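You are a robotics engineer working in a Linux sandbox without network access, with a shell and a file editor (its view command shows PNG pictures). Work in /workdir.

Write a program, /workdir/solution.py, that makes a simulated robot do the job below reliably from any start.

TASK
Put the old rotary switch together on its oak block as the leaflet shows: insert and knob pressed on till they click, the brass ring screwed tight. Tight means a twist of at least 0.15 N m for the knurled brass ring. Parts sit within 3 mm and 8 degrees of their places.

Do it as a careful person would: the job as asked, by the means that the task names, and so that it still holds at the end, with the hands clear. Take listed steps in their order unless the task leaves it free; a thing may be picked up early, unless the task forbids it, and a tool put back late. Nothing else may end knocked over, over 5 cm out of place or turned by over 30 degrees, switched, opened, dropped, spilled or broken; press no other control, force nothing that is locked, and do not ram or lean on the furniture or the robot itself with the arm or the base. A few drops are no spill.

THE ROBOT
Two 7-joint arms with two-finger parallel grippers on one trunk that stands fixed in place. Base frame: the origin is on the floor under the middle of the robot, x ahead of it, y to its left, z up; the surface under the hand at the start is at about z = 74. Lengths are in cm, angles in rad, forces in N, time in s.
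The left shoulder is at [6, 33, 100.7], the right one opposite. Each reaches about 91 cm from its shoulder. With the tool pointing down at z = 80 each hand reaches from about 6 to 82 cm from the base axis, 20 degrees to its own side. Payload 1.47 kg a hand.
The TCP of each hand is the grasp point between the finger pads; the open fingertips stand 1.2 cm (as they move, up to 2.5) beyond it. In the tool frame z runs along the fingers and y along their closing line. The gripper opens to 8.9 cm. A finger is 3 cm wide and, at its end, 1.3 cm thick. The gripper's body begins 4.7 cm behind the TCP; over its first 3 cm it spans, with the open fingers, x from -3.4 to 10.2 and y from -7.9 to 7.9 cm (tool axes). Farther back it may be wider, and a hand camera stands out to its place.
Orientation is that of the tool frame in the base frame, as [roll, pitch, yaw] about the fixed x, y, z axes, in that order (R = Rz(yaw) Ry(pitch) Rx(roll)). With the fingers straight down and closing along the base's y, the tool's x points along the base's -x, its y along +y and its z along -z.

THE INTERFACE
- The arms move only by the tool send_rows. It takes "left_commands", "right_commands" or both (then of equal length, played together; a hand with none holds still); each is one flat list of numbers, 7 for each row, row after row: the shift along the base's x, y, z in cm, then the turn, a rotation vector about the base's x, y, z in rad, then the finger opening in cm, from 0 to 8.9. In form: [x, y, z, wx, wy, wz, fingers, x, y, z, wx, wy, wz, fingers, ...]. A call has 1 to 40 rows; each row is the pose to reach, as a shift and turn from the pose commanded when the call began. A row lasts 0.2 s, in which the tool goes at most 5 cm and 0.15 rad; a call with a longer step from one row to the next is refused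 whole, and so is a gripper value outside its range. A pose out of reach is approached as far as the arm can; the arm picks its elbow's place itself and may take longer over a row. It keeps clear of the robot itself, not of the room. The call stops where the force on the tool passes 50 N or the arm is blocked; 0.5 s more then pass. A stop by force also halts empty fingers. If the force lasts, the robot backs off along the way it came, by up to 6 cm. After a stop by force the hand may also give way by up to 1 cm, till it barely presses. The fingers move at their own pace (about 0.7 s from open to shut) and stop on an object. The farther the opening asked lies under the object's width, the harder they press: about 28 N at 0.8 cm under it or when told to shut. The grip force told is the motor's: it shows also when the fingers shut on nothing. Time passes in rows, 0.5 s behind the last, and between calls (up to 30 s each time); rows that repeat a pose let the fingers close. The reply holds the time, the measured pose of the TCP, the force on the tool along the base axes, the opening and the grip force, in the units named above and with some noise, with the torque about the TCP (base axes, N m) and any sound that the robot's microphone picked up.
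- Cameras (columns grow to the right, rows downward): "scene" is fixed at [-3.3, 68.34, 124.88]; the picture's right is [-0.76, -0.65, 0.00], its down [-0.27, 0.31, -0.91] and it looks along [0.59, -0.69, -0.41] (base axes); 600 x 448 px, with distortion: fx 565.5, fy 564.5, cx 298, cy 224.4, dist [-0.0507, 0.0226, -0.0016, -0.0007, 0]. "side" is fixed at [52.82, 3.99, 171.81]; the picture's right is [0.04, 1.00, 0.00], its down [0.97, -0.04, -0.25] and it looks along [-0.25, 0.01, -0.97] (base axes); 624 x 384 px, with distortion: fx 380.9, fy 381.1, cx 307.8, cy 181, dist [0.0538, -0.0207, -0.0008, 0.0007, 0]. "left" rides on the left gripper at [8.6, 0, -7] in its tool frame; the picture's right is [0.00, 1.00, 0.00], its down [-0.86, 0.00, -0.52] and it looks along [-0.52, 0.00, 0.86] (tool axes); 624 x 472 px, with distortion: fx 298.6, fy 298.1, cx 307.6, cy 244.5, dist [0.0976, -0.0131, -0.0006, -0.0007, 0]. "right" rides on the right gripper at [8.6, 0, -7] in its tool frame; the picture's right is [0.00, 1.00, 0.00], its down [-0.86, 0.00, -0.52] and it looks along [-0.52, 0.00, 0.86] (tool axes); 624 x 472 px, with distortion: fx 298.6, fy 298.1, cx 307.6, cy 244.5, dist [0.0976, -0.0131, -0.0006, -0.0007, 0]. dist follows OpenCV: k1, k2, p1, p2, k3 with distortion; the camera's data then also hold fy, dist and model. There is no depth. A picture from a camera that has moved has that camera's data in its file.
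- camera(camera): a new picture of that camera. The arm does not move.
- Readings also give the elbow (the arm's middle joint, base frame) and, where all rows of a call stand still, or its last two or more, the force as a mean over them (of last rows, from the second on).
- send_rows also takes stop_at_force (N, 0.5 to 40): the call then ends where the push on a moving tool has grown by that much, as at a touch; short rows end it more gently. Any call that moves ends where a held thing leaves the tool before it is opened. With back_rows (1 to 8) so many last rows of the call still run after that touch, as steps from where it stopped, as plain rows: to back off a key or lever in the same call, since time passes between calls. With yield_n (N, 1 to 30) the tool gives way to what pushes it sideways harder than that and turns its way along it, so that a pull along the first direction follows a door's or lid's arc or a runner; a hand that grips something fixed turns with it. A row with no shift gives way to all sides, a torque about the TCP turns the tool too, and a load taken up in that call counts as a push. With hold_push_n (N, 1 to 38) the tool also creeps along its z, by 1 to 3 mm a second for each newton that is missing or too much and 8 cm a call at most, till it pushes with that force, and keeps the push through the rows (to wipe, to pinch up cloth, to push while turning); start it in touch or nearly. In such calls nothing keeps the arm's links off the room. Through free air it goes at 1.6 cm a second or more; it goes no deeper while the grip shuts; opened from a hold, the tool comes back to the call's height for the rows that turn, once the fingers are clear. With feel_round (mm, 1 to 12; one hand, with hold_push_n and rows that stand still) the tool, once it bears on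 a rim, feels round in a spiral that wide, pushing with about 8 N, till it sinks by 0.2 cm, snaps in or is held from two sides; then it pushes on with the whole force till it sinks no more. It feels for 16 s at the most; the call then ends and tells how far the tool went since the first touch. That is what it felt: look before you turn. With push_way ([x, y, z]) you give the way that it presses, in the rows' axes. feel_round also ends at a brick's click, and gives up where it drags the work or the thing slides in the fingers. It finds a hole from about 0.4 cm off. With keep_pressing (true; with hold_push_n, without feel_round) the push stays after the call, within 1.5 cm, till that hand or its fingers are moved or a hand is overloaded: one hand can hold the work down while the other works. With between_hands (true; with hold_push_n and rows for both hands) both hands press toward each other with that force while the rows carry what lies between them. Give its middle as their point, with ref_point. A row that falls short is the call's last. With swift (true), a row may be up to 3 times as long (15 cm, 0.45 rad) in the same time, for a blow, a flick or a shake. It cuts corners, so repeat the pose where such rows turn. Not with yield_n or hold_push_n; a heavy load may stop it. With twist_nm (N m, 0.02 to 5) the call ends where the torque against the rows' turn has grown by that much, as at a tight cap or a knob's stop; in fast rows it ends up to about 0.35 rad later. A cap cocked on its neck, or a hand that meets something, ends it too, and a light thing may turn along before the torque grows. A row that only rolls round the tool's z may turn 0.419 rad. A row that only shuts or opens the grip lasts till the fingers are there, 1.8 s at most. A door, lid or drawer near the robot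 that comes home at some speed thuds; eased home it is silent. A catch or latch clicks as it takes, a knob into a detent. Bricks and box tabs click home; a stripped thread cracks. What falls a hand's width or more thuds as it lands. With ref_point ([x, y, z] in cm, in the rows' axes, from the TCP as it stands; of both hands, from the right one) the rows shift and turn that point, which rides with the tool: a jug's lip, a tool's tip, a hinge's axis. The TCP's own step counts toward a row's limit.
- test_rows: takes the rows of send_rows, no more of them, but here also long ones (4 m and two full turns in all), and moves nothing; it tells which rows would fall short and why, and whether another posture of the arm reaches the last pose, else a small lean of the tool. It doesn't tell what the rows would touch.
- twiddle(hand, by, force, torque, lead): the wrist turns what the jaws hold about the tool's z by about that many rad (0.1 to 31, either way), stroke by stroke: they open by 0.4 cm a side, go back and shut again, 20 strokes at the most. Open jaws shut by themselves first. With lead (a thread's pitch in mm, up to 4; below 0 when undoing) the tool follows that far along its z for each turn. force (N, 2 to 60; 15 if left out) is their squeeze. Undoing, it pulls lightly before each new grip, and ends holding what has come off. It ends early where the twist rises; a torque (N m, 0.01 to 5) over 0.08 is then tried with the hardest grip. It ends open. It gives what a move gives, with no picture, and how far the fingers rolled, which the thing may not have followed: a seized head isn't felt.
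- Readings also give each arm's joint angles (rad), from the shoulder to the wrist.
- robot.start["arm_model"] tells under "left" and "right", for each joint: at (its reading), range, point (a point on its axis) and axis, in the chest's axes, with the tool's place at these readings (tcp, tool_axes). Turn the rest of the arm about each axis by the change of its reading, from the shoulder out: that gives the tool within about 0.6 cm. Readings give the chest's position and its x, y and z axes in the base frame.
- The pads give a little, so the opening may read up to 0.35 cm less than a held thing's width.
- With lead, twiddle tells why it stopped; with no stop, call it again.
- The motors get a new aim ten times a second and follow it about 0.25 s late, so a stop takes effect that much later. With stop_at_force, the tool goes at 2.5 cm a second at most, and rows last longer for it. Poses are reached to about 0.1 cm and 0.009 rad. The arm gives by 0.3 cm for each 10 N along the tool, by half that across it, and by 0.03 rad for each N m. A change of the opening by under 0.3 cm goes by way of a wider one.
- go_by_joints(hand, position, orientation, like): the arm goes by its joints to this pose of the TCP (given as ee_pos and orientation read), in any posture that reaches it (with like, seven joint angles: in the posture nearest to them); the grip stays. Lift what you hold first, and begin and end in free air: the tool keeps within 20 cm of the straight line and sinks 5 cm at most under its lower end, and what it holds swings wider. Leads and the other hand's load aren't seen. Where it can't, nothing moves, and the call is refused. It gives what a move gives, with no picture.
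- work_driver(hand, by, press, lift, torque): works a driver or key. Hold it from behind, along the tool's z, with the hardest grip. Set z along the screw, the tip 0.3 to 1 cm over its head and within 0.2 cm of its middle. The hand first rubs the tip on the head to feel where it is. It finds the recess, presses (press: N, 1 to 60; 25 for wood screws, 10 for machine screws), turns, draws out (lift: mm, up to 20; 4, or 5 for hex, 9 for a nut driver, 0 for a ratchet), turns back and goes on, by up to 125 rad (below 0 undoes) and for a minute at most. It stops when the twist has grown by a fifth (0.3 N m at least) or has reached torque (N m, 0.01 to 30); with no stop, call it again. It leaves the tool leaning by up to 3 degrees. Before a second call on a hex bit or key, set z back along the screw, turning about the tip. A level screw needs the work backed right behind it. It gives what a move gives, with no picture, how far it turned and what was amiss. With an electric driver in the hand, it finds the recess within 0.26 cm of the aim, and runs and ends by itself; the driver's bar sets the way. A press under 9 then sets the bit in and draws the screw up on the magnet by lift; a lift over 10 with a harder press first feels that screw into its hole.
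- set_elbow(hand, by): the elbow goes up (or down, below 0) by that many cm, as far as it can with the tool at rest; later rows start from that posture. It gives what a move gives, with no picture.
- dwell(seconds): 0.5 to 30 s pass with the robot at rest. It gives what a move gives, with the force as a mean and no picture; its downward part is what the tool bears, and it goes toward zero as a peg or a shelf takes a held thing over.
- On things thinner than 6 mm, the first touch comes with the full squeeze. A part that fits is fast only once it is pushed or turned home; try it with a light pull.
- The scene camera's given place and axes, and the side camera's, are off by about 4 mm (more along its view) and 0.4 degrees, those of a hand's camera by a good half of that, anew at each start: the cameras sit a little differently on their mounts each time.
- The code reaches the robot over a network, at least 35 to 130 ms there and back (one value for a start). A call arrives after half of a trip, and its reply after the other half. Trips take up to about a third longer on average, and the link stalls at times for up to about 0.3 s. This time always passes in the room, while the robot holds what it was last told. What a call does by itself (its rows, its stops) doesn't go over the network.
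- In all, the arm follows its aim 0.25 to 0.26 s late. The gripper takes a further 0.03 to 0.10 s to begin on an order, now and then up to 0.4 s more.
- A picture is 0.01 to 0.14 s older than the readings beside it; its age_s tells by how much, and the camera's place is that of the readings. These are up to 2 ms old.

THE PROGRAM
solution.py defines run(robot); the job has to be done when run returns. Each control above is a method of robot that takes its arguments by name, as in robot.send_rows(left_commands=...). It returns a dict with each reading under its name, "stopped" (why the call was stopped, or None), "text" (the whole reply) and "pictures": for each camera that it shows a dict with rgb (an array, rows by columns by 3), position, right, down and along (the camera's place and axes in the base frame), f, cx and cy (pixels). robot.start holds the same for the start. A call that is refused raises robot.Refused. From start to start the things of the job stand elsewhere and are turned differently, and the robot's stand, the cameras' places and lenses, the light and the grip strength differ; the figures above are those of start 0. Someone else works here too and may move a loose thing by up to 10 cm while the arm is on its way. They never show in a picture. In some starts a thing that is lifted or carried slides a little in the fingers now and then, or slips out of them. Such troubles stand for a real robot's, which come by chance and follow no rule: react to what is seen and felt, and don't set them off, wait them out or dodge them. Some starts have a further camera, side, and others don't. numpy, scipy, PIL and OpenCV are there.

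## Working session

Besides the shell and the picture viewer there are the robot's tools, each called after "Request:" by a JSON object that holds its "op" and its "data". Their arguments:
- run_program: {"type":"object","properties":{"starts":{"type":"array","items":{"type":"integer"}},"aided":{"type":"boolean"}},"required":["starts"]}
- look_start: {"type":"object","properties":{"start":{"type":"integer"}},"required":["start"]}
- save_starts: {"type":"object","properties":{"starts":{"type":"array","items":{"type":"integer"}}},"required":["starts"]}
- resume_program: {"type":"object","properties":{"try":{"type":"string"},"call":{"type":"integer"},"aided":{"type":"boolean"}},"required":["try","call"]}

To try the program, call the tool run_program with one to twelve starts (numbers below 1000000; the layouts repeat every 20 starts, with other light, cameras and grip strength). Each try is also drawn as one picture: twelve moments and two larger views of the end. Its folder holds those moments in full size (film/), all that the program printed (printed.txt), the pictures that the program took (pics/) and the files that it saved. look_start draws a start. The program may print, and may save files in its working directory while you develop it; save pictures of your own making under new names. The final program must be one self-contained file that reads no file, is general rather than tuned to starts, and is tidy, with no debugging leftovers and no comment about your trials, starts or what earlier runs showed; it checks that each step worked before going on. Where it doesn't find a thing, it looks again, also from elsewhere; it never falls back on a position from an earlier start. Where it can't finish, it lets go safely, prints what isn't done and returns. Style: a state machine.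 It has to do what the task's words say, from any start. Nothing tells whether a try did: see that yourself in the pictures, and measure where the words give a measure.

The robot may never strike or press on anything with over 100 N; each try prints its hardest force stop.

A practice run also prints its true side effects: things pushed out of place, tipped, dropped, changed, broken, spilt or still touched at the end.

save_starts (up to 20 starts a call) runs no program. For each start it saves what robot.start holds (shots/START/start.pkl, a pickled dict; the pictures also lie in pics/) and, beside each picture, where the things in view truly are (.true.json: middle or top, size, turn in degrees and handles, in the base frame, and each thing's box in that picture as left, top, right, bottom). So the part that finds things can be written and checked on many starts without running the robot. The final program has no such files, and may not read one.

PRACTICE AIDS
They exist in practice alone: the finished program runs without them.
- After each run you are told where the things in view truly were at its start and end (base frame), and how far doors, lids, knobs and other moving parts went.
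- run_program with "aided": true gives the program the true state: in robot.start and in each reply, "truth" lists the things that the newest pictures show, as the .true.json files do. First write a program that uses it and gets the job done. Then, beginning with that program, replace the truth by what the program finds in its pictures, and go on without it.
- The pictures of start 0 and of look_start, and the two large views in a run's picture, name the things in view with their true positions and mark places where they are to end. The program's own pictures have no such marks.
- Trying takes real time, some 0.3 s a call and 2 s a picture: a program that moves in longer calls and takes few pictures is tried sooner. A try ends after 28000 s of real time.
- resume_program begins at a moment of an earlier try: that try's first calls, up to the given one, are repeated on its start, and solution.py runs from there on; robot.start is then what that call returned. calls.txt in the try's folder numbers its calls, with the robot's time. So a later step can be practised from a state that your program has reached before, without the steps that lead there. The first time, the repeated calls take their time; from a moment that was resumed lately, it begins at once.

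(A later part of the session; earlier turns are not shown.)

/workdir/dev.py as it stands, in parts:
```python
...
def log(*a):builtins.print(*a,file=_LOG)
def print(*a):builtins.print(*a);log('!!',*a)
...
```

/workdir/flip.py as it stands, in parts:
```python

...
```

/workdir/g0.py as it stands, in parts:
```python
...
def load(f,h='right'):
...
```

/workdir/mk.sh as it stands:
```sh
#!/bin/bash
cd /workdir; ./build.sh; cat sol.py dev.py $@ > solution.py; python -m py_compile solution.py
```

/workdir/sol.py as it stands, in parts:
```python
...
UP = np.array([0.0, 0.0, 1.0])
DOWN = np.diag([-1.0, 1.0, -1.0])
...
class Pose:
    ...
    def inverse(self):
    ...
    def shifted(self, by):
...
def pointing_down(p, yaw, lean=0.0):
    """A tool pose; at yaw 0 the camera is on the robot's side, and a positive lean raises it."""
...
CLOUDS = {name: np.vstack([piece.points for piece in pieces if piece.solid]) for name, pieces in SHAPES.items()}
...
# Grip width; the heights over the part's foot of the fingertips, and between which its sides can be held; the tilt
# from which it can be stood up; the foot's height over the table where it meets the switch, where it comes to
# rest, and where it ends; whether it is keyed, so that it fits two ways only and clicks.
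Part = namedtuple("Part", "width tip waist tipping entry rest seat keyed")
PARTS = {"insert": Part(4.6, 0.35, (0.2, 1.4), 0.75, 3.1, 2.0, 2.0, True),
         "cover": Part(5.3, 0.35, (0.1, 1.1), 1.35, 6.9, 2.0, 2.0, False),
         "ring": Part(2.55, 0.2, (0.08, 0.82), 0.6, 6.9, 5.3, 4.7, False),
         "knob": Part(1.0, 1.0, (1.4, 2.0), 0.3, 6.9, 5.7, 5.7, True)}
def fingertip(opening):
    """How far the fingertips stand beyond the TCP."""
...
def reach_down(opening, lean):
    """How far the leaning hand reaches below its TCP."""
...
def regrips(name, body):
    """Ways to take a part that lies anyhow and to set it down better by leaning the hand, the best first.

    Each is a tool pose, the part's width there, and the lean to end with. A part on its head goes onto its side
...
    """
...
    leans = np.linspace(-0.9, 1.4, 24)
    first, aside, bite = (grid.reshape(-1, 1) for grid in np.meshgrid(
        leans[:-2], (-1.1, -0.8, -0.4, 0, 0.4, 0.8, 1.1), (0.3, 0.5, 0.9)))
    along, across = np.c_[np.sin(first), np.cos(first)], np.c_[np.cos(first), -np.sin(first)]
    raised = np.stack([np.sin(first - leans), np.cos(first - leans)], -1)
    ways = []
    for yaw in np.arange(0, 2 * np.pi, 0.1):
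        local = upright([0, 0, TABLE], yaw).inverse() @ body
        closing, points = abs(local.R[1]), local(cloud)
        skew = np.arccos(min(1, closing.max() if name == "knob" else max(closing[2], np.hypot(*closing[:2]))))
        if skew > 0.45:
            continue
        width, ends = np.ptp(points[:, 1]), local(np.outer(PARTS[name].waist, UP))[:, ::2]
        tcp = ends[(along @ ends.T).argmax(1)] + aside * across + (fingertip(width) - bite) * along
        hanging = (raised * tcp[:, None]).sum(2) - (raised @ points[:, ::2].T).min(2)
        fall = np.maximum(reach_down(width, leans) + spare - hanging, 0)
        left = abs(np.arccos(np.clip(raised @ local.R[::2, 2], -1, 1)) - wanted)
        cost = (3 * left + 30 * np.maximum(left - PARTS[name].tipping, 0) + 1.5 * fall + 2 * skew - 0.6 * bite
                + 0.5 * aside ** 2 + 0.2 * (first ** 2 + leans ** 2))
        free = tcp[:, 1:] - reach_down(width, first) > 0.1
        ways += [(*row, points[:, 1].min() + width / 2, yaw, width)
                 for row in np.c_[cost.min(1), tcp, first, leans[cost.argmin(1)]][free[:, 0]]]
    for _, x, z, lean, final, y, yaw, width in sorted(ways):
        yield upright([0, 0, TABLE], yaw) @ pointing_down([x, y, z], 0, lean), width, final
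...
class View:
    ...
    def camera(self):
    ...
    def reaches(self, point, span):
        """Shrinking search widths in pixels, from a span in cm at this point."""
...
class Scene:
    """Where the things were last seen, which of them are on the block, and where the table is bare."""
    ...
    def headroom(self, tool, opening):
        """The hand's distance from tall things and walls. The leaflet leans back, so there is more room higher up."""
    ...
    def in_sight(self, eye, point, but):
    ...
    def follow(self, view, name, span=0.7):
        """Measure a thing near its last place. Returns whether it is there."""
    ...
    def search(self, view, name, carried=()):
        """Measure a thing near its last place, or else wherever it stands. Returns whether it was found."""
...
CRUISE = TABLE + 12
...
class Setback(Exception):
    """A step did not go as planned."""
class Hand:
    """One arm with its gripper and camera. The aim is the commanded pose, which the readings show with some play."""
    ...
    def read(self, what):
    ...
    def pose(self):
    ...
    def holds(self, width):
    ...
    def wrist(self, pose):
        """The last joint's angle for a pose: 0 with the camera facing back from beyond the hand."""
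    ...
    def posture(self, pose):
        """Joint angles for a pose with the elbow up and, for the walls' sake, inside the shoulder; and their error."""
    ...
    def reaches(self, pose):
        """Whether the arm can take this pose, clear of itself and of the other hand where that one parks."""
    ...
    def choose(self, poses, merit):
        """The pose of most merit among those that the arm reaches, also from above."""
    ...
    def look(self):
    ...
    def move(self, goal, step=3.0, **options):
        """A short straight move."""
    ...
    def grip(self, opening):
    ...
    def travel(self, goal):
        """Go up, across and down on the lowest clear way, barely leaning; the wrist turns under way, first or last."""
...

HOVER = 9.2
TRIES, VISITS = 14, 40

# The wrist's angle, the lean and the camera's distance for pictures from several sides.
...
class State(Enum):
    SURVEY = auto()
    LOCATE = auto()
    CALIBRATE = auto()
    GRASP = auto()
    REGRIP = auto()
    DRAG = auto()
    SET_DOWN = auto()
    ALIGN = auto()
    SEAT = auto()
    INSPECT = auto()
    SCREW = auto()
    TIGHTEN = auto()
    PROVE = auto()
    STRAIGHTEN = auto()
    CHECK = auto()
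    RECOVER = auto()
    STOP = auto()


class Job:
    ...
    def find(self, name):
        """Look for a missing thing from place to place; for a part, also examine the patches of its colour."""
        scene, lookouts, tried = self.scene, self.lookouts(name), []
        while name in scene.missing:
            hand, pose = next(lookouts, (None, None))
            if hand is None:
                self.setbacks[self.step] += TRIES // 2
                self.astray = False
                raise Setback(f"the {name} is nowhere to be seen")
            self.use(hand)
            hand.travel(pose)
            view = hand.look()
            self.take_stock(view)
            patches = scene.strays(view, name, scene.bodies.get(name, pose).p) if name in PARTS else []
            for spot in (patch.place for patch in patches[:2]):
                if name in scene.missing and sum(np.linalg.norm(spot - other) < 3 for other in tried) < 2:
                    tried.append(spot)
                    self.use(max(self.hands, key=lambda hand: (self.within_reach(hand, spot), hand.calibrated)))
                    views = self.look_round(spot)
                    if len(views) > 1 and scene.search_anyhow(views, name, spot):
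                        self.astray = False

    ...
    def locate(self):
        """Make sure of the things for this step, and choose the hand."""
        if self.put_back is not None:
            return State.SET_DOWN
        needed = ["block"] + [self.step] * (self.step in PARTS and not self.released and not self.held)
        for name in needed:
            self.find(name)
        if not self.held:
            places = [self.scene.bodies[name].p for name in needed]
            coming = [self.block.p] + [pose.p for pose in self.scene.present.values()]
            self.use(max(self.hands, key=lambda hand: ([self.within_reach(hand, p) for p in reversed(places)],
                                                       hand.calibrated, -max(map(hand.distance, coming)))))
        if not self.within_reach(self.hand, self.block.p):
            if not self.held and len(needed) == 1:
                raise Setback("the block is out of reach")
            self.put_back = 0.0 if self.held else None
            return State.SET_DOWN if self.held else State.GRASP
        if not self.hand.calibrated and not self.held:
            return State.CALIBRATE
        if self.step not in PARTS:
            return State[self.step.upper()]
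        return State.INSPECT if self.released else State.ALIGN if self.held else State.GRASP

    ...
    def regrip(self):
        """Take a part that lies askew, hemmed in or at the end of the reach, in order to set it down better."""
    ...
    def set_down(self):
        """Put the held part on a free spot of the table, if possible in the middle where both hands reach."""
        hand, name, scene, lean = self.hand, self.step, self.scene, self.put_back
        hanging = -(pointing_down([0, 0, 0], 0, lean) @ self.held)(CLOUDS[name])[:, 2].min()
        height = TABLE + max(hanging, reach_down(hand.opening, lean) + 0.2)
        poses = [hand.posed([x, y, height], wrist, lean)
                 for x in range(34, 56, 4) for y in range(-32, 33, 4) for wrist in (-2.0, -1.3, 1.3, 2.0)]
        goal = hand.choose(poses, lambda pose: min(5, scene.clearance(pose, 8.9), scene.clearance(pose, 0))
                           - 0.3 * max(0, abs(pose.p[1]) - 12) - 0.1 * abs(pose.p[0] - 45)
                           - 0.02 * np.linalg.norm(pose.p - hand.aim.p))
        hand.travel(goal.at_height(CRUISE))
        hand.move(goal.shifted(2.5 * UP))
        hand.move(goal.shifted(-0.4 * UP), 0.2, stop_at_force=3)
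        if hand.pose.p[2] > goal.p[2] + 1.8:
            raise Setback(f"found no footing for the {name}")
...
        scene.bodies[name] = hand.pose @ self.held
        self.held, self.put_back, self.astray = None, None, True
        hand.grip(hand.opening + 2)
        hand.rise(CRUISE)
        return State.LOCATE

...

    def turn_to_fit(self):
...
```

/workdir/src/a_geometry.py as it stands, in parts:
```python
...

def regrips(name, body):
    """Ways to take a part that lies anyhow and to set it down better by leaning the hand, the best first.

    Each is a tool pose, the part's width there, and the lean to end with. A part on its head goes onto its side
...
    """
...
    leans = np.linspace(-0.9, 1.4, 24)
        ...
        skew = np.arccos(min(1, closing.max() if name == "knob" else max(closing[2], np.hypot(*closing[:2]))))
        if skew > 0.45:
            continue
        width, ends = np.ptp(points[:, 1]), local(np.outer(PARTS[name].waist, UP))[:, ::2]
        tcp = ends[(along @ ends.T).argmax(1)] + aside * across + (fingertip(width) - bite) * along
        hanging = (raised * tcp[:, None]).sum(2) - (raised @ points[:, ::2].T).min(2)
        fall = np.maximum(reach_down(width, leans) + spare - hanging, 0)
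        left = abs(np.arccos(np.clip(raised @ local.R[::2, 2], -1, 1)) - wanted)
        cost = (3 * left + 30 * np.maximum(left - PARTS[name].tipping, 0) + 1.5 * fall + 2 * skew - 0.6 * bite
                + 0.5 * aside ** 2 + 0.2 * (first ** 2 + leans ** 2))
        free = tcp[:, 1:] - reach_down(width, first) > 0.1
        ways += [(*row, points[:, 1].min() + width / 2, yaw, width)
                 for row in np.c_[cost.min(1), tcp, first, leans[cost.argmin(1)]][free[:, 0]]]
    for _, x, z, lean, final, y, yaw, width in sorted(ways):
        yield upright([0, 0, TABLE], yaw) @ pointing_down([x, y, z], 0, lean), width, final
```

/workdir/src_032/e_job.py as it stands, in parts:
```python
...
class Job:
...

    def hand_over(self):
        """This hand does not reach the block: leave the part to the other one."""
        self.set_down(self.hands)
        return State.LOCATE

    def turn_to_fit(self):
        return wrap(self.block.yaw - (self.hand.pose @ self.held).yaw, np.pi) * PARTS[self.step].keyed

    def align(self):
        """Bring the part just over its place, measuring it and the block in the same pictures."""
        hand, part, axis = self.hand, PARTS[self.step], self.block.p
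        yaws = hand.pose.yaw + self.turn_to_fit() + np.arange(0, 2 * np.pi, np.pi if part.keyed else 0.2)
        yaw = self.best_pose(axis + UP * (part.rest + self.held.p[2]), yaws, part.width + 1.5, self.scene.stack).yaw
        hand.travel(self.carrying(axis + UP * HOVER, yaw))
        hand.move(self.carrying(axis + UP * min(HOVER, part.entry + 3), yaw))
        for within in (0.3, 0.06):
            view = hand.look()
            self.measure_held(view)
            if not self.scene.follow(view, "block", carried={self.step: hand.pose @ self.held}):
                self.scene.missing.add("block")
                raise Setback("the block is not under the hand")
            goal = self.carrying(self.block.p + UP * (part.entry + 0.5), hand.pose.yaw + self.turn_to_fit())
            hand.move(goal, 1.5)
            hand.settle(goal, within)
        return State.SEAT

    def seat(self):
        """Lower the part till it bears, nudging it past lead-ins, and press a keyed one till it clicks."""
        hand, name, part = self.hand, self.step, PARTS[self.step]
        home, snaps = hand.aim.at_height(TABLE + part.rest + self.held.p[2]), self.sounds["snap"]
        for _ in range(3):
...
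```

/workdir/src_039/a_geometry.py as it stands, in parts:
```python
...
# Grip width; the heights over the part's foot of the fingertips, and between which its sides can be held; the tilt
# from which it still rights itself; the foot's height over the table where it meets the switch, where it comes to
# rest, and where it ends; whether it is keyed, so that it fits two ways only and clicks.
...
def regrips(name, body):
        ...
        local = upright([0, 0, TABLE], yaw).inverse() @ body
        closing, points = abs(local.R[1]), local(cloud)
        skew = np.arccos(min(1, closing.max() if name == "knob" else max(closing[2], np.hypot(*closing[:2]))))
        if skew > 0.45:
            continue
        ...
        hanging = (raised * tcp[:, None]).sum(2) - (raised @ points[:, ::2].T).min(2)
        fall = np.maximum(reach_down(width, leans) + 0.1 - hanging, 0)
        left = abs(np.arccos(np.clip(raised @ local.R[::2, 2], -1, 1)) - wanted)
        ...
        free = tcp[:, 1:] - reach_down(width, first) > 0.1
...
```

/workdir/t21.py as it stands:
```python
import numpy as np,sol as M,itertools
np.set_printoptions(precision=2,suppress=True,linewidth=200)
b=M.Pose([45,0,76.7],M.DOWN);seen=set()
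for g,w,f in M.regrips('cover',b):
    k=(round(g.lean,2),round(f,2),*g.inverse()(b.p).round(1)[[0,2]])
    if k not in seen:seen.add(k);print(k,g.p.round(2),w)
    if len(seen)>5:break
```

View /workdir/tmp/g.png

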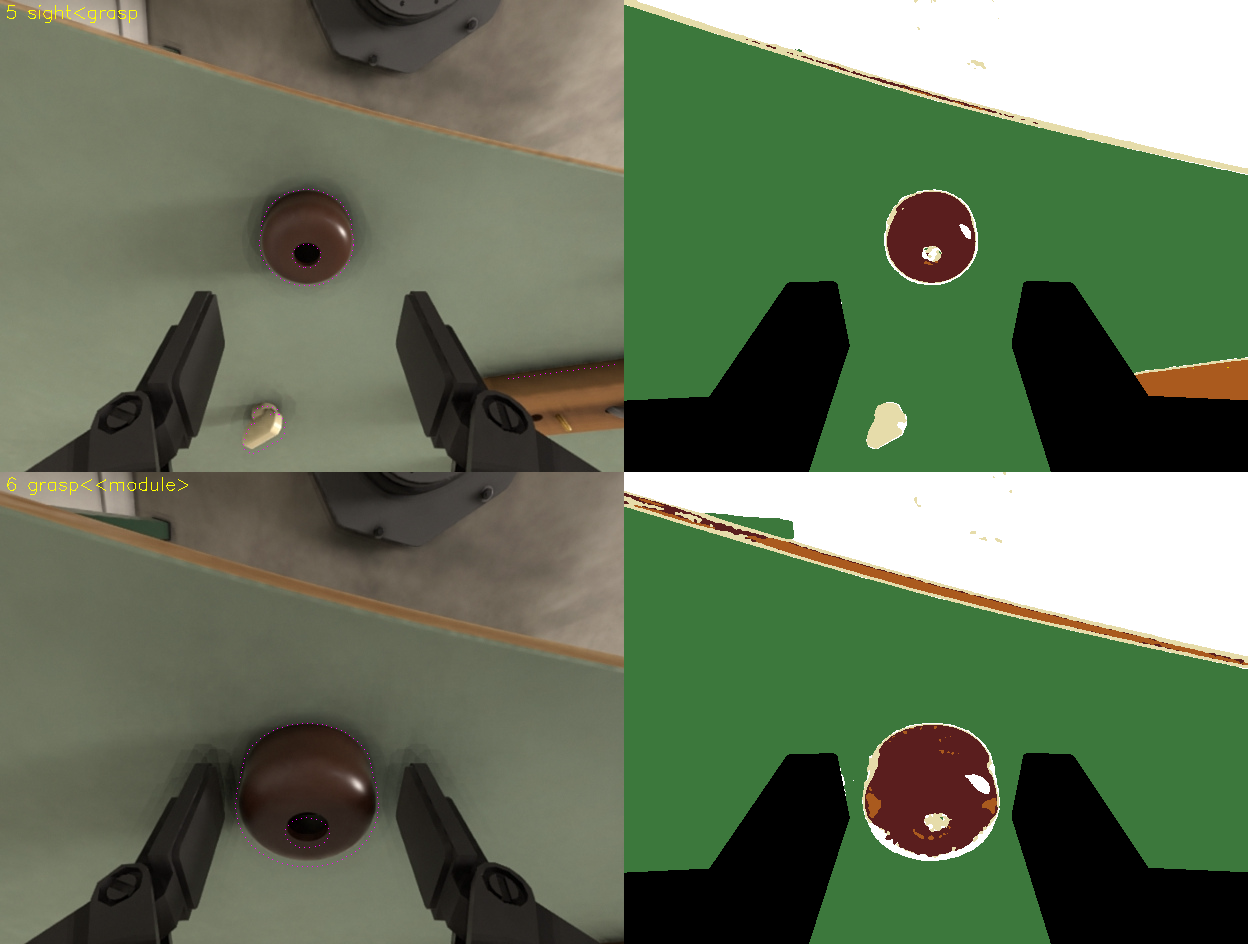

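```bash
cd /workdir && python - <<'E'
def sub(f,a,b):
    s=open(f).read();assert s.count(a)==1,(f,a,s.count(a));open(f,'w').write(s.replace(a,b))
G,J='src/a_geometry.py','src/e_job.py'
sub(G,"Part(5.3, 0.35, (0.1, 1.1), 1.35,","Part(5.3, 0.35, (0.1, 1.1), 0.6,")
sub(G,"from which it can be stood up;","from which it still rights itself;")
sub(G,'''    first; but the cover would roll back from there, so it keeps room under the hand to be tipped over its rim.
    """
    on_head, cloud = body.tilt > 2.6, CLOUDS[name]
    wanted, spare = (0, 0.1 + 0.8 * on_head) if name == "cover" else (np.pi / 2 * on_head, 0.1)
''','''    first; but the cover would roll back from there, so it is turned as far as can be, for the other hand to take.
    """
    wanted, cloud = np.pi / 2 * (body.tilt > 2.6 and name != "cover"), CLOUDS[name]
''')
sub(G,"reach_down(width, leans) + spare - hanging","reach_down(width, leans) + 0.1 - hanging")
sub(J,'''        body = hand.pose @ self.held
        if name == "cover" and body.tilt > 0.6:
            self.tip_over(body)
''','')
sub(J,'''    def tip_over(self, body):
        """Draw a part that stands on its rim toward its open side, bearing down, so that it pivots in the fingers."""
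        back = -body.R[:, 2] * (1, 1, 0) / np.sin(body.tilt)
        self.hand.move(self.hand.aim.shifted(2.5 * back), 0.12, hold_push_n=7, push_way=[0, 0, -1])
''','''    def hand_over(self):
        """Hold the cover out level, so that the other hand can take it by its dome and stand it up."""
        giver, part = self.hand, PARTS["cover"]
        taker = idle = next(hand for hand in self.hands if hand is not giver)
        lean = np.sign(self.put_back) * 1.5
        poses = [pointing_down([x, y, CRUISE + 1], np.sign(lean) * giver.side * np.pi / 2, lean)
                 for x in (42, 38, 46) for y in (0, -6, 6)]
        giver.travel(giver.choose(poses, lambda pose: min(3, self.scene.headroom(pose, part.width))))
        body = giver.pose @ self.held
        across, down = giver.pose.R[:, 1], -body.R[:, 2]
        y = np.cross(down, across) / np.linalg.norm(np.cross(down, across))
        poses = [Pose(body(UP * fingertip(part.width)), np.c_[np.cross(side, down), side, down]) for side in (y, -y)]
        goal = taker.choose(poses, lambda pose: -abs(taker.wrist(pose)))
        try:
            taker.grip(8.9)
            taker.travel(pointing_down((goal @ BACKED_OFF).p, goal.yaw))
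            taker.move(goal @ BACKED_OFF)
            if taker.move(goal, 0.4, stop_at_force=4):
                raise Setback("the fingers met something")
            taker.grip(0)
            if not taker.holds(part.width):
                raise Setback("the other hand did not close on the cover")
            self.hand, self.held, self.put_back, idle = taker, taker.pose.inverse() @ body, 0.0, giver
        finally:
            idle.grip(8.9)
            idle.move(idle.aim @ BACKED_OFF, 1.0)
            idle.travel(idle.parking)
        taker.move(pointing_down(taker.aim.p, taker.aim.yaw))
        return State.SET_DOWN
''')
sub(J,'''    DRAG = auto()
''','''    DRAG = auto()
    HAND_OVER = auto()
''')
sub(J,'''HOVER = 9.2
''','''HOVER = 9.2
BACKED_OFF = Pose([0, 0, -8])
''')
sub(J,'''        if self.put_back is not None:
            return State.SET_DOWN
        needed''','''        if self.put_back is not None:
            tilt = (pointing_down([0, 0, 0], 0, self.put_back) @ self.held).tilt
            return State.HAND_OVER if self.step == "cover" and tilt > PARTS["cover"].tipping else State.SET_DOWN
        needed''')
sub(J,'''        view = hand.look()
        if not self.scene.follow(view, name, span=0.4) and self.scene.in_sight(view.camera.p, bodies[name].p, [name]):
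            raise Setback(f"the {name} is not between the fingers")
''','''        self.scene.follow(hand.look(), name, span=0.4)
''')
E
./mk.sh flip.py; python lint.py; python t21.py; cat > t23.py <<'E'
import pickle,numpy as np,sol as M
from collections import Counter
from sol import *
class R:pass
r=R();r.start=pickle.load(open('shots/14/start.pkl','rb'))
np.set_printoptions(precision=2,suppress=True,linewidth=200)
Hs=[M.Hand(r,n,M.Scene(),Counter()) for n in('left','right')]
for g,t in(Hs,Hs[::-1]):
  for first in(-0.8,1.2):
    lean=-np.sign(first)*1.5
    held=pointing_down([0,0,3.2],0,first).inverse()@Pose([0,0,2.7],DOWN)
    for x,y in((42,0),(38,0),(46,0),(42,6),(42,-6)):
        p=pointing_down([x,y,87],np.sign(lean)*g.side*np.pi/2,lean);body=p@held
        across,down=p.R[:,1],-body.R[:,2];yy=np.cross(down,across)
        P=[Pose(body(UP*2.2),np.c_[np.cross(s,down),s,down]) for s in(yy,-yy)]
        print(g.name,first,x,y,g.reaches(p),g.posture(p)[0],round(body.tilt,2),[(t.reaches(q),round(t.wrist(q),1)) for q in P])
E
python t23.py
```

```text
undefined set()
never read {'CHECK'}
long [] lines 1527
(-0.9, np.float64(1.4), np.float64(1.0), np.float64(1.8)) [44.2   0.   78.64] 5.4
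(-0.8, np.float64(1.4), np.float64(-0.5), np.float64(1.6)) [43.5  0.  77.5] 5.4
(-0.8, np.float64(1.4), np.float64(-0.5), np.float64(1.8)) [43.36  0.   77.63] 5.4
(-0.8, np.float64(1.4), np.float64(-0.1), np.float64(1.2)) [44.07  0.   77.5 ] 5.4
(-0.8, np.float64(1.4), np.float64(-0.1), np.float64(1.6)) [43.78  0.   77.78] 5.4
(-0.8, np.float64(1.4), np.float64(-0.1), np.float64(1.8)) [43.64  0.   77.92] 5.4
left -0.8 42 0 False [ 0.27  0.39 -0.01  2.41  1.79  1.42 -2.81] 0.84 [(np.False_, 2.4), (np.True_, -0.7)]
left -0.8 38 0 False [ 0.3   0.32 -0.01  2.54  1.83  1.43 -2.87] 0.84 [(np.False_, 2.4), (np.True_, -0.8)]
left -0.8 46 0 False [ 0.24  0.47 -0.01  2.28  1.76  1.42 -2.75] 0.84 [(np.False_, 2.5), (np.True_, -0.7)]
left -0.8 42 6 False [ 0.21  0.38 -0.13  2.45  1.65  1.52 -2.82] 0.84 [(np.False_, 2.3), (np.True_, -0.8)]
left -0.8 42 -6 False [ 0.42  0.43 -0.    2.34  1.94  1.36 -2.8 ] 0.84 [(np.False_, 2.5), (np.True_, -0.6)]
left 1.2 42 0 False [ 0.27  0.39 -0.01  2.41  1.79  1.42  0.33] 0.44 [(np.True_, -0.7), (np.False_, 2.4)]
left 1.2 38 0 False [ 0.3   0.32 -0.01  2.54  1.83  1.43  0.27] 0.44 [(np.True_, -0.8), (np.True_, 2.4)]
left 1.2 46 0 False [ 0.24  0.47 -0.01  2.28  1.76  1.42  0.39] 0.44 [(np.True_, -0.7), (np.False_, 2.5)]
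left 1.2 42 6 False [ 0.21  0.38 -0.13  2.45  1.65  1.52  0.32] 0.44 [(np.True_, -0.8), (np.True_, 2.3)]
left 1.2 42 -6 False [ 0.42  0.43 -0.    2.34  1.94  1.36  0.34] 0.44 [(np.True_, -0.6), (np.False_, 2.5)]
right -0.8 42 0 False [ 0.27  0.39 -0.01  2.41  1.79  1.42 -2.81] 0.84 [(np.True_, 0.7), (np.False_, -2.4)]
right -0.8 38 0 False [ 0.3   0.32 -0.01  2.54  1.83  1.43 -2.87] 0.84 [(np.True_, 0.8), (np.False_, -2.4)]
right -0.8 46 0 False [ 0.24  0.47 -0.01  2.28  1.76  1.42 -2.75] 0.84 [(np.True_, 0.7), (np.False_, -2.5)]
right -0.8 42 6 False [ 0.42  0.43 -0.    2.34  1.94  1.36 -2.8 ] 0.84 [(np.True_, 0.6), (np.False_, -2.5)]
right -0.8 42 -6 False [ 0.21  0.38 -0.13  2.45  1.65  1.52 -2.82] 0.84 [(np.True_, 0.8), (np.False_, -2.3)]
right 1.2 42 0 False [ 0.27  0.39 -0.01  2.41  1.79  1.42  0.33] 0.44 [(np.False_, -2.4), (np.True_, 0.7)]
right 1.2 38 0 False [ 0.3   0.32 -0.01  2.54  1.83  1.43  0.27] 0.44 [(np.True_, -2.4), (np.True_, 0.8)]
right 1.2 46 0 False [ 0.24  0.47 -0.01  2.28  1.76  1.42  0.39] 0.44 [(np.False_, -2.5), (np.True_, 0.7)]
right 1.2 42 6 False [ 0.42  0.43 -0.    2.34  1.94  1.36  0.34] 0.44 [(np.False_, -2.5), (np.True_, 0.6)]
right 1.2 42 -6 False [ 0.21  0.38 -0.13  2.45  1.65  1.52  0.32] 0.44 [(np.True_, -2.3), (np.True_, 0.8)]
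```

```bash
cd /workdir && python - <<'E'
def sub(f,a,b):
    s=open(f).read();assert s.count(a)==1,(f,a,s.count(a));open(f,'w').write(s.replace(a,b))
G,J='src/a_geometry.py','src/e_job.py'
sub(G,'''so it is turned as far as can be, for the other hand to take.
    """
    wanted, cloud = np.pi / 2 * (body.tilt > 2.6 and name != "cover"), CLOUDS[name]
''','''so it is taken from the side, for the other hand to turn over.
    """
    wanted, cloud = np.pi / 2 * (body.tilt > 2.6), CLOUDS[name]
''')
sub(G,'''        cost = (3 * left + 30 * np.maximum(left - PARTS[name].tipping, 0) + 1.5 * fall + 2 * skew - 0.6 * bite
                + 0.5 * aside ** 2 + 0.2 * (first ** 2 + leans ** 2))
''','''        cost = 3 * left + 30 * np.maximum(left - PARTS[name].tipping, 0) + 1.5 * fall + 0.2 * leans ** 2
        if upturned_cover(name, body):
            cost = 30 * abs(leans - first) - 3 * abs(first)
        cost += 2 * skew - 0.6 * bite + 0.5 * aside ** 2 + 0.2 * first ** 2
''')
sub(G,'''def regrips(name, body):''','''def upturned_cover(name, body):
    return name == "cover" and body.tilt > 2.2


def regrips(name, body):''')
sub(G,"Part(5.3, 0.35, (0.1, 1.1), 0.6,","Part(5.3, 0.35, (0.1, 1.1), 0.5,")
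sub(J,'''            tilt = (pointing_down([0, 0, 0], 0, self.put_back) @ self.held).tilt
            return State.HAND_OVER if self.step == "cover" and tilt > PARTS["cover"].tipping else State.SET_DOWN
''','''            upturned = upturned_cover(self.step, pointing_down([0, 0, 0], 0, self.put_back) @ self.held)
            return State.HAND_OVER if upturned and abs(self.put_back) > 0.65 else State.SET_DOWN
''')
sub(J,'''        lean = np.sign(self.put_back) * 1.5
        poses = [pointing_down([x, y, CRUISE + 1], np.sign(lean) * giver.side * np.pi / 2, lean)
                 for x in (42, 38, 46) for y in (0, -6, 6)]
''','''        way = -np.sign(self.put_back)
        poses = [pointing_down([x, y * giver.side, CRUISE + 1], giver.side * (way * np.pi / 2 - 0.25), way * 1.4)
                 for x in (40, 44, 36) for y in (4, 8, 0)]
''')
E
./mk.sh flip.py; python lint.py; python t21.py; python - <<'E'
s=open('/workdir/t23.py').read()
s=s.replace("for first in(-0.8,1.2)","for first in(-0.7,1.1)").replace("*1.5","*1.4").replace("((42,0),(38,0),(46,0),(42,6),(42,-6))","((40,4),(40,8),(40,0),(44,4),(36,4))").replace("pointing_down([x,y,87],np.sign(lean)*g.side*np.pi/2,lean)","pointing_down([x,y*g.side,87],g.side*(np.sign(lean)*np.pi/2-.25),lean)").replace("(t.reaches(q),round(t.wrist(q),1))","(int(t.reaches(q)),float(round(t.wrist(q),1)))")
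open('/workdir/t23.py','w').write(s)
E
python t23.py | head -10
```

```text
undefined set()
never read {'CHECK'}
long [] lines 1533
(1.2, np.float64(1.2), np.float64(0.1), np.float64(1.3)) [43.79  0.05 77.07] 5.395329811475709
(1.2, np.float64(1.2), np.float64(-0.3), np.float64(1.3)) [43.94  0.04 77.44] 5.395329811475709
(1.2, np.float64(1.2), np.float64(0.1), np.float64(1.7)) [43.42  0.07 77.22] 5.395329811475709
(1.1, np.float64(1.1), np.float64(0.1), np.float64(1.3)) [43.84  0.05 77.19] 5.395329811475709
(1.2, np.float64(1.2), np.float64(-0.7), np.float64(1.3)) [44.08  0.04 77.82] 5.395329811475709
(1.2, np.float64(1.2), np.float64(-0.3), np.float64(1.7)) [43.56  0.06 77.59] 5.395329811475709
left -0.7 40 4 True [ 0.22  0.38 -0.06  2.33  1.43  1.48 -2.71] 1.04 [(0, 2.1), (0, -1.1)]
left -0.7 40 8 True [ 0.21  0.38 -0.17  2.34  1.35  1.55 -2.74] 1.04 [(0, 2.0), (0, -1.1)]
left -0.7 40 0 True [ 0.27  0.4  -0.01  2.3   1.51  1.41 -2.7 ] 1.04 [(0, 2.1), (0, -1.0)]
left -0.7 44 4 True [ 0.2   0.47 -0.06  2.19  1.41  1.49 -2.66] 1.04 [(0, 2.1), (0, -1.0)]
left -0.7 36 4 True [ 0.24  0.3  -0.07  2.46  1.45  1.46 -2.76] 1.04 [(0, 2.0), (0, -1.1)]
left 1.1 40 4 True [ 0.22  0.38 -0.06  2.33  1.43  1.48  0.43] 0.64 [(1, -1.1), (0, 2.1)]
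left 1.1 40 8 True [ 0.21  0.38 -0.17  2.34  1.35  1.55  0.41] 0.64 [(1, -1.1), (0, 2.0)]
left 1.1 40 0 True [ 0.27  0.4  -0.01  2.3   1.51  1.41  0.45] 0.64 [(1, -1.0), (0, 2.1)]
left 1.1 44 4 True [ 0.2   0.47 -0.06  2.19  1.41  1.49  0.48] 0.64 [(1, -1.0), (0, 2.1)]
left 1.1 36 4 True [ 0.24  0.3  -0.07  2.46  1.45  1.46  0.38] 0.64 [(1, -1.1), (0, 2.0)]
```

```bash
cd /workdir && python - <<'E'
def sub(f,a,b):
    s=open(f).read();assert s.count(a)==1,(f,a,s.count(a));open(f,'w').write(s.replace(a,b))
G,J='src/a_geometry.py','src/e_job.py'
sub(G,"- 3 * abs(first)","- 2 * first")
sub(J,"abs(self.put_back) > 0.65","self.put_back > 0.85")
sub(J,'''        way = -np.sign(self.put_back)
        poses = [pointing_down([x, y * giver.side, CRUISE + 1], giver.side * (way * np.pi / 2 - 0.25), way * 1.4)
''','''        poses = [pointing_down([x, y * giver.side, CRUISE + 1], -1.8 * giver.side, -1.4)
''')
E
./mk.sh flip.py; python lint.py; python t21.py | head -2; sed -i 's/for first in(-0.7,1.1)/for first in(0.9,1.2)/' t23.py; python t23.py | head -10
```

```text
undefined set()
never read {'CHECK'}
long [] lines 1532
(1.2, np.float64(1.2), np.float64(0.1), np.float64(1.3)) [43.79  0.05 77.07] 5.395329811475709
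(1.2, np.float64(1.2), np.float64(-0.3), np.float64(1.3)) [43.94  0.04 77.44] 5.395329811475709
left 0.9 40 4 True [ 0.22  0.38 -0.06  2.33  1.43  1.48  0.43] 0.84 [(0, -1.1), (0, 2.1)]
left 0.9 40 8 True [ 0.21  0.38 -0.17  2.34  1.35  1.55  0.41] 0.84 [(0, -1.1), (0, 2.0)]
left 0.9 40 0 True [ 0.27  0.4  -0.01  2.3   1.51  1.41  0.45] 0.84 [(0, -1.0), (0, 2.1)]
left 0.9 44 4 True [ 0.2   0.47 -0.06  2.19  1.41  1.49  0.48] 0.84 [(0, -1.0), (0, 2.1)]
left 0.9 36 4 True [ 0.24  0.3  -0.07  2.46  1.45  1.46  0.38] 0.84 [(0, -1.1), (0, 2.0)]
left 1.2 40 4 True [ 0.22  0.38 -0.06  2.33  1.43  1.48  0.43] 0.54 [(1, -1.1), (1, 2.1)]
left 1.2 40 8 True [ 0.21  0.38 -0.17  2.34  1.35  1.55  0.41] 0.54 [(1, -1.1), (1, 2.0)]
left 1.2 40 0 True [ 0.27  0.4  -0.01  2.3   1.51  1.41  0.45] 0.54 [(1, -1.0), (1, 2.1)]
left 1.2 44 4 True [ 0.2   0.47 -0.06  2.19  1.41  1.49  0.48] 0.54 [(1, -1.0), (1, 2.1)]
left 1.2 36 4 True [ 0.24  0.3  -0.07  2.46  1.45  1.46  0.38] 0.54 [(1, -1.1), (1, 2.0)]
```

Request:
{"op": "run_program", "data": {"starts": [213,208,202,206], "aided": true}}

```text
start 213: the program ran to its end; ended at 892 s after 590 calls; force stops 0; side effects: none; picture: runs/045_start213/film.png
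truly, at the start (base frame, cm): oak switch block middle [42.9, 10.8, 75.5], turned 121.0 degrees; round switch cover middle [34.2, -13.9, 75.3], turned -86.0 degrees; porcelain switch insert middle [56.1, 10.8, 76.4], turned -43.0 degrees; knurled brass ring middle [30.4, 11.0, 74.4], turned -23.0 degrees; cream wing knob middle [53.0, -13.3, 75.2], turned -33.0 degrees; switch leaflet middle [75.9, 9.2, 87.3], turned -76.0 degrees; two-hole fuse cover middle [40.0, 56.0, 75.8], turned -8.0 degrees
truly, at the end (base frame, cm): oak switch block middle [42.9, 10.8, 75.5], turned 121.0 degrees; round switch cover middle [37.4, 2.0, 75.3], turned -8.0 degrees; porcelain switch insert middle [56.1, 10.8, 76.4], turned -43.0 degrees; knurled brass ring middle [30.4, 11.0, 74.4], turned -23.0 degrees; cream wing knob middle [53.0, -13.3, 75.2], turned -33.0 degrees; two-hole fuse cover middle [40.0, 56.0, 75.8], turned -8.0 degrees; porcelain fuse cap middle [54.0, 59.0, 75.6], turned 90.0 degrees
cover: dropped on purpose
cover: dropped on purpose
cover: it found no way there; nothing moved
cover: the cover is nowhere to be seen
cover: stopped in row 5 (left hand): the held thing left the tool; the commanded pose is now the measured one
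cover: dropped on purpose
Not done: cover
sounds {} real 847 sim 891.7 pics 108

start 208: the program ran to its end; ended at 656 s after 339 calls; force stops 0; side effects: none; picture: runs/045_start208/film.png
truly, at the start (base frame, cm): oak switch block middle [38.9, -19.6, 75.5], turned 52.0 degrees; round switch cover middle [46.6, 1.1, 75.3], turned 136.0 degrees; porcelain switch insert middle [38.3, 13.8, 76.4], turned -161.0 degrees; knurled brass ring middle [57.4, 21.6, 74.4], turned -32.0 degrees; cream wing knob middle [38.7, 0.2, 75.2], turned -114.0 degrees; switch leaflet middle [72.6, 8.3, 87.3], turned -87.0 degrees
truly, at the end (base frame, cm): oak switch block middle [38.9, -19.6, 75.5], turned 52.0 degrees; round switch cover middle [49.9, 0.1, 75.3], turned 108.0 degrees; porcelain switch insert middle [41.7, 17.5, 76.4], turned -164.0 degrees; knurled brass ring middle [57.4, 21.6, 74.4], turned -32.0 degrees; cream wing knob middle [38.7, 0.2, 75.2], turned -114.0 degrees; two-hole fuse cover middle [40.0, 61.0, 75.8], turned -8.0 degrees
cover: dropped on purpose
cover: dropped on purpose
cover: dropped on purpose
Not done: cover
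sounds {} real 692 sim 656.3 pics 46

start 202: the program ran to its end; ended at 560 s after 343 calls; force stops 0; side effects: none; picture: runs/045_start202/film.png
truly, at the start (base frame, cm): oak switch block middle [51.5, 5.6, 75.5], turned 68.0 degrees; round switch cover middle [45.4, -19.7, 75.3], turned 96.0 degrees; porcelain switch insert middle [39.6, -7.5, 76.4], turned 20.0 degrees; knurled brass ring middle [50.5, 21.0, 74.4], turned -42.0 degrees; cream wing knob middle [37.7, 2.4, 75.2], turned -109.0 degrees; two-hole fuse cover middle [45.0, 46.0, 75.8], turned -8.0 degrees; porcelain fuse cap middle [59.0, 49.0, 75.6], turned 90.0 degrees; switch leaflet middle [77.4, -6.1, 87.3], turned -80.0 degrees
truly, at the end (base frame, cm): oak switch block middle [51.5, 5.6, 75.5], turned 68.0 degrees; round switch cover middle [54.2, -11.8, 75.3], turned -80.0 degrees; porcelain switch insert middle [39.6, -7.5, 76.4], turned 20.0 degrees; knurled brass ring middle [50.5, 21.0, 74.4], turned -42.0 degrees; cream wing knob middle [37.7, 2.4, 75.2], turned -109.0 degrees; porcelain fuse cap middle [59.0, 49.0, 75.6], turned 90.0 degrees
cover: dropped on purpose
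cover: dropped on purpose
cover: dropped on purpose
Not done: cover
sounds {} real 566 sim 560.2 pics 46

start 206: the program ran to its end; ended at 435 s after 238 calls; force stops 0; side effects: none; picture: runs/045_start206/film.png
truly, at the start (base frame, cm): oak switch block middle [40.6, -6.4, 75.5], turned 101.0 degrees; round switch cover middle [44.7, -26.3, 75.3], turned -176.0 degrees; porcelain switch insert middle [52.1, 5.0, 76.4], turned 90.0 degrees; knurled brass ring middle [51.7, -17.2, 74.4], turned 51.0 degrees; cream wing knob middle [53.0, -24.1, 75.2], turned -178.0 degrees; switch leaflet middle [69.2, -21.2, 87.3], turned -83.0 degrees; two-hole fuse cover middle [40.0, 41.0, 75.8], turned -8.0 degrees
truly, at the end (base frame, cm): oak switch block middle [40.6, -6.4, 75.5], turned 101.0 degrees; round switch cover middle [50.1, 20.7, 75.3], turned 156.0 degrees; porcelain switch insert middle [52.1, 5.0, 76.4], turned 90.0 degrees; knurled brass ring middle [51.6, -17.1, 74.4], turned 51.0 degrees; cream wing knob middle [53.0, -24.1, 75.2], turned -178.0 degrees; two-hole fuse cover middle [40.0, 41.0, 75.8], turned -8.0 degrees; porcelain fuse cap middle [54.0, 44.0, 75.6], turned 90.0 degrees
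cover: stopped (right hand): the held thing left the tool; the commanded pose is now the measured one
cover: dropped on purpose
cover: it found no way there; nothing moved
letting go: stopped (right hand): the held thing left the tool; the commanded pose is now the measured one
Not done: cover
sounds {} real 478 sim 435.1 pics 33
```

```bash
cd /workdir && cat > ho.py <<'E'
import sys,re
for run in sys.argv[1:]:
    print(run)
    for i,l in enumerate(open(f'runs/{run}/log.txt')):
        if re.search(r'^(!!|DROP|== (REGRIP|HAND|DRAG|ALIGN))|SEE search_anyhow|grip<(hand_over|set_down)|grip<regrip.* g2',l):
            l=re.sub(r' E\[[^]]*\] j\S+','',l.strip());l=re.sub(r'block=\S+ \S+ \S+','',l);l=re.sub(r'clicks.*','',l);l=re.sub(r' Tz\S+','',l).replace(', ',',')
            l=re.sub(r' inhand=\S+| err=.*| y-?\d+','',l);print(i,l[:130])
E
python ho.py 045_start208 045_start206 045_start213
```

```text
045_start208
39 DROP
48 !! cover: dropped on purpose
80 SEE search_anyhow cover True [0.9,0.9,0.61] <[47.2,9.09,76.56] 4.7> 
82 == REGRIP cover 
91 [138] r grip<regrip [47.76,8.02,76.98] F[-0.6,-0.3,0.0] o5.42 g22  cover=[47.2,9.2,74.0]/85/180
95 == HAND_OVER cover 
104 [157] l grip<hand_over [25.98,39.0,105.01] F[0.4,-0.6,-0.5] o8.88 g0  cover=[39.5,-2.1,84.7]/141/31
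111 [172] l grip<hand_over [39.45,-1.63,88.52] F[-1.3,-1.2,-0.3] o5.4 g22  cover=[39.5,-2.1,84.6]/141/32
112 [174] r grip<hand_over [39.96,-4.05,86.98] F[-0.4,0.1,-0.7] o8.85 g0  cover=[39.6,-2.2,84.6]/141/32
125 [197] l grip<set_down [50.11,-0.08,76.35] F[-0.3,-0.3,0.2] o7.39 g0  cover=[50.1,-0.1,74.0]/161/0
155 SEE search_anyhow cover True [0.94,0.94,0.36] <[50.18,-0.05,74.0] -8.3> 
172 DROP
182 !! cover: dropped on purpose
216 SEE search_anyhow cover True [0.91,0.91,0.64] <[50.76,1.61,76.56] -0.5> 
218 == REGRIP cover 
226 [332] r grip<regrip [49.61,2.11,76.92] F[-0.4,-0.4,-0.4] o5.4 g21  cover=[50.7,1.6,74.0]/124/180
230 == HAND_OVER cover 
238 [347] l grip<hand_over [26.0,38.97,104.99] F[-0.1,-0.3,0.0] o8.9 g0  cover=[39.5,-2.2,84.6]/-42/32
245 [362] l grip<hand_over [39.46,-1.69,88.58] F[-1.1,0.6,3.0] o5.38 g22  cover=[39.5,-2.2,84.6]/-42/32
246 [363] r grip<hand_over [40.03,-3.97,87.01] F[-0.1,0.8,-1.5] o8.87 g0  cover=[39.5,-2.2,84.5]/-42/32
260 [390] l grip<set_down [50.05,-0.01,76.47] F[0.0,0.7,0.0] o7.35 g0  cover=[50.1,0.0,74.0]/149/0
291 SEE search_anyhow cover True [0.94,0.94,0.34] <[50.18,0.0,74.0] 1.4> 
308 DROP
317 !! cover: dropped on purpose
348 SEE search_anyhow cover True [0.86,0.64,0.59] <[50.63,-2.96,76.51] -1.4> 
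350 == REGRIP cover 
359 [522] r grip<regrip [51.29,-3.78,77.26] F[-0.1,0.2,-0.8] o5.36 g22  cover=[50.6,-2.9,74.0]/136/180
363 == HAND_OVER cover 
372 [542] l grip<hand_over [26.0,39.01,105.02] F[0.2,-0.5,0.5] o8.89 g0  cover=[39.5,-2.0,85.4]/95/31
379 [557] l grip<hand_over [39.44,-1.52,88.96] F[-0.7,1.4,0.5] o5.35 g22  cover=[39.6,-2.1,85.4]/95/32
380 [558] r grip<hand_over [40.01,-3.99,87.02] F[0.1,0.8,-0.1] o8.86 g0  cover=[39.6,-2.1,85.3]/95/32
394 [584] l grip<set_down [50.01,0.04,76.49] F[-0.2,0.1,1.0] o7.34 g0  cover=[50.0,-0.1,74.0]/-69/0
425 SEE search_anyhow cover True [0.92,0.92,0.35] <[50.05,-0.02,74.0] -4.1> 
448 [649] r grip<set_down [49.99,-0.02,76.53] F[0.0,0.6,0.1] o7.3 g0  cover=[49.9,0.1,74.0]/108/0
454 !! Not done: cover
455 !! sounds {} real 692 sim 656.3 pics 46
045_start206
38 DROP
41 !! cover: stopped (right hand): the held thing left the tool; the commanded pose is now the measured one
70 SEE search_anyhow cover True [0.88,0.88,0.65] <[47.84,-16.31,76.77] 4.6> 
72 == REGRIP cover 
81 [92] r grip<regrip [47.75,-17.47,77.11] F[0.1,0.1,-0.3] o5.31 g28  cover=[47.9,-16.1,74.0]/-86/180
85 == HAND_OVER cover 
94 [111] l grip<hand_over [25.97,38.99,105.0] F[-0.3,0.6,0.1] o8.89 g0  cover=[39.5,-2.0,85.0]/-90/31
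102 [127] l grip<hand_over [39.49,-1.68,88.52] F[0.1,3.3,-0.2] o5.29 g28  cover=[39.6,-2.1,85.0]/-90/32
103 [128] r grip<hand_over [39.98,-4.01,87.01] F[-0.2,0.0,1.0] o8.88 g0  cover=[39.6,-2.2,85.0]/-90/32
117 [153] l grip<set_down [38.02,12.0,76.27] F[-1.2,0.8,0.4] o7.31 g0  cover=[38.0,12.1,74.0]/150/0
148 SEE search_anyhow cover True [0.85,0.85,0.42] <[38.01,11.96,74.0] 7.8> 
165 DROP
176 !! cover: dropped on purpose
208 SEE search_anyhow cover True [0.87,0.86,0.68] <[46.86,-9.43,76.7] -14.9> 
210 == REGRIP cover 
218 [291] r grip<regrip [46.22,-9.08,77.87] F[-0.2,-0.2,0.7] o5.2 g28  cover=[47.0,-9.5,74.0]/109/180
222 == HAND_OVER cover 
230 [306] l grip<hand_over [25.98,38.99,105.0] F[0.7,0.4,-0.2] o8.89 g0  cover=[39.5,-1.7,85.3]/-24/41
238 [325] l grip<hand_over [39.48,-1.38,89.15] F[0.6,0.1,-0.1] o5.23 g28  cover=[39.4,-1.6,85.3]/-24/41
239 [326] r grip<hand_over [39.97,-4.0,86.95] F[-0.1,0.7,-0.4] o8.86 g0  cover=[39.4,-1.7,85.3]/-24/41
253 [351] l grip<set_down [38.01,12.04,76.27] F[0.6,1.1,0.1] o7.24 g0  cover=[38.1,12.1,74.0]/-153/0
284 SEE search_anyhow cover True [0.84,0.84,0.44] <[38.05,11.98,74.0] 3.1> 
302 DROP
307 !! cover: it found no way there; nothing moved
316 !! letting go: stopped (right hand): the held thing left the tool; the commanded pose is now the measured one
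324 !! Not done: cover
325 !! sounds {} real 478 sim 435.1 pics 33
045_start213
40 DROP
49 !! cover: dropped on purpose
79 SEE search_anyhow cover True [0.76,0.55,0.54] <[37.47,-12.5,76.74] -15.1> 
81 == REGRIP cover 
89 [102] l grip<regrip [38.53,-11.89,77.11] F[0.8,0.3,0.3] o5.4 g26  cover=[37.5,-12.4,74.0]/119/180
93 == HAND_OVER cover 
103 [122] r grip<hand_over [25.97,-38.98,104.95] F[-0.1,0.1,0.5] o8.86 g0  cover=[39.6,2.1,85.4]/-14/31
110 [136] r grip<hand_over [39.62,1.7,88.67] F[-2.2,0.4,3.0] o5.41 g26  cover=[39.6,2.2,85.3]/-13/31
111 [137] l grip<hand_over [40.03,3.99,87.01] F[-0.1,-1.1,-0.3] o8.88 g0  cover=[39.6,2.1,85.3]/-13/31
124 [160] r grip<set_down [45.95,-4.0,76.38] F[0.3,0.3,1.1] o7.42 g0  cover=[45.9,-3.8,74.0]/-79/0
155 SEE search_anyhow cover True [0.74,0.74,0.48] <[45.98,-3.99,74.0] 27.1> 
172 DROP
180 !! cover: dropped on purpose
210 SEE search_anyhow cover True [0.75,0.56,0.54] <[34.84,-11.18,76.7] 5.3> 
212 == REGRIP cover 
217 !! cover: it found no way there; nothing moved
258 SEE search_anyhow cover False [0.68,0.55,0.55]
291 SEE search_anyhow cover False [0.63,0.63,0.56]
347 SEE search_anyhow cover False []
393 SEE search_anyhow cover False []
427 SEE search_anyhow cover False []
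464 SEE search_anyhow cover False []
512 !! cover: the cover is nowhere to be seen
550 SEE search_anyhow cover False [0.69,0.54,0.54]
585 SEE search_anyhow cover True [0.73,0.55,0.54] <[34.87,-11.14,76.75] -10.0> 
587 == REGRIP cover 
596 [723] l grip<regrip [35.97,-10.59,77.19] F[-0.2,-0.3,-0.8] o5.34 g26  cover=[35.0,-11.1,74.0]/25/180
600 == HAND_OVER cover 
610 [743] r grip<hand_over [26.02,-39.04,105.01] F[-0.2,0.2,-1.0] o8.88 g0  cover=[39.6,2.5,85.4]/90/31
617 [757] r grip<hand_over [39.56,1.9,88.96] F[0.4,2.5,2.7] o5.35 g26  cover=[39.6,2.3,85.3]/90/31
618 [758] l grip<hand_over [39.96,3.93,86.93] F[0.9,-0.3,0.1] o8.87 g0  cover=[39.6,2.1,85.1]/90/31
631 [781] r grip<set_down [45.97,-4.03,76.41] F[0.8,0.3,0.3] o7.36 g0  cover=[46.0,-4.0,74.0]/23/0
662 SEE search_anyhow cover True [0.74,0.74,0.44] <[46.04,-4.16,74.0] 17.1> 
677 !! cover: stopped in row 5 (left hand): the held thing left the tool; the commanded pose is now the measured one
704 SEE search_anyhow cover True [0.72,0.72,0.45] <[45.6,-3.94,74.0] -1.9> 
720 DROP
728 !! cover: dropped on purpose
740 !! Not done: cover
741 !! sounds {} real 847 sim 891.7 pics 108
```

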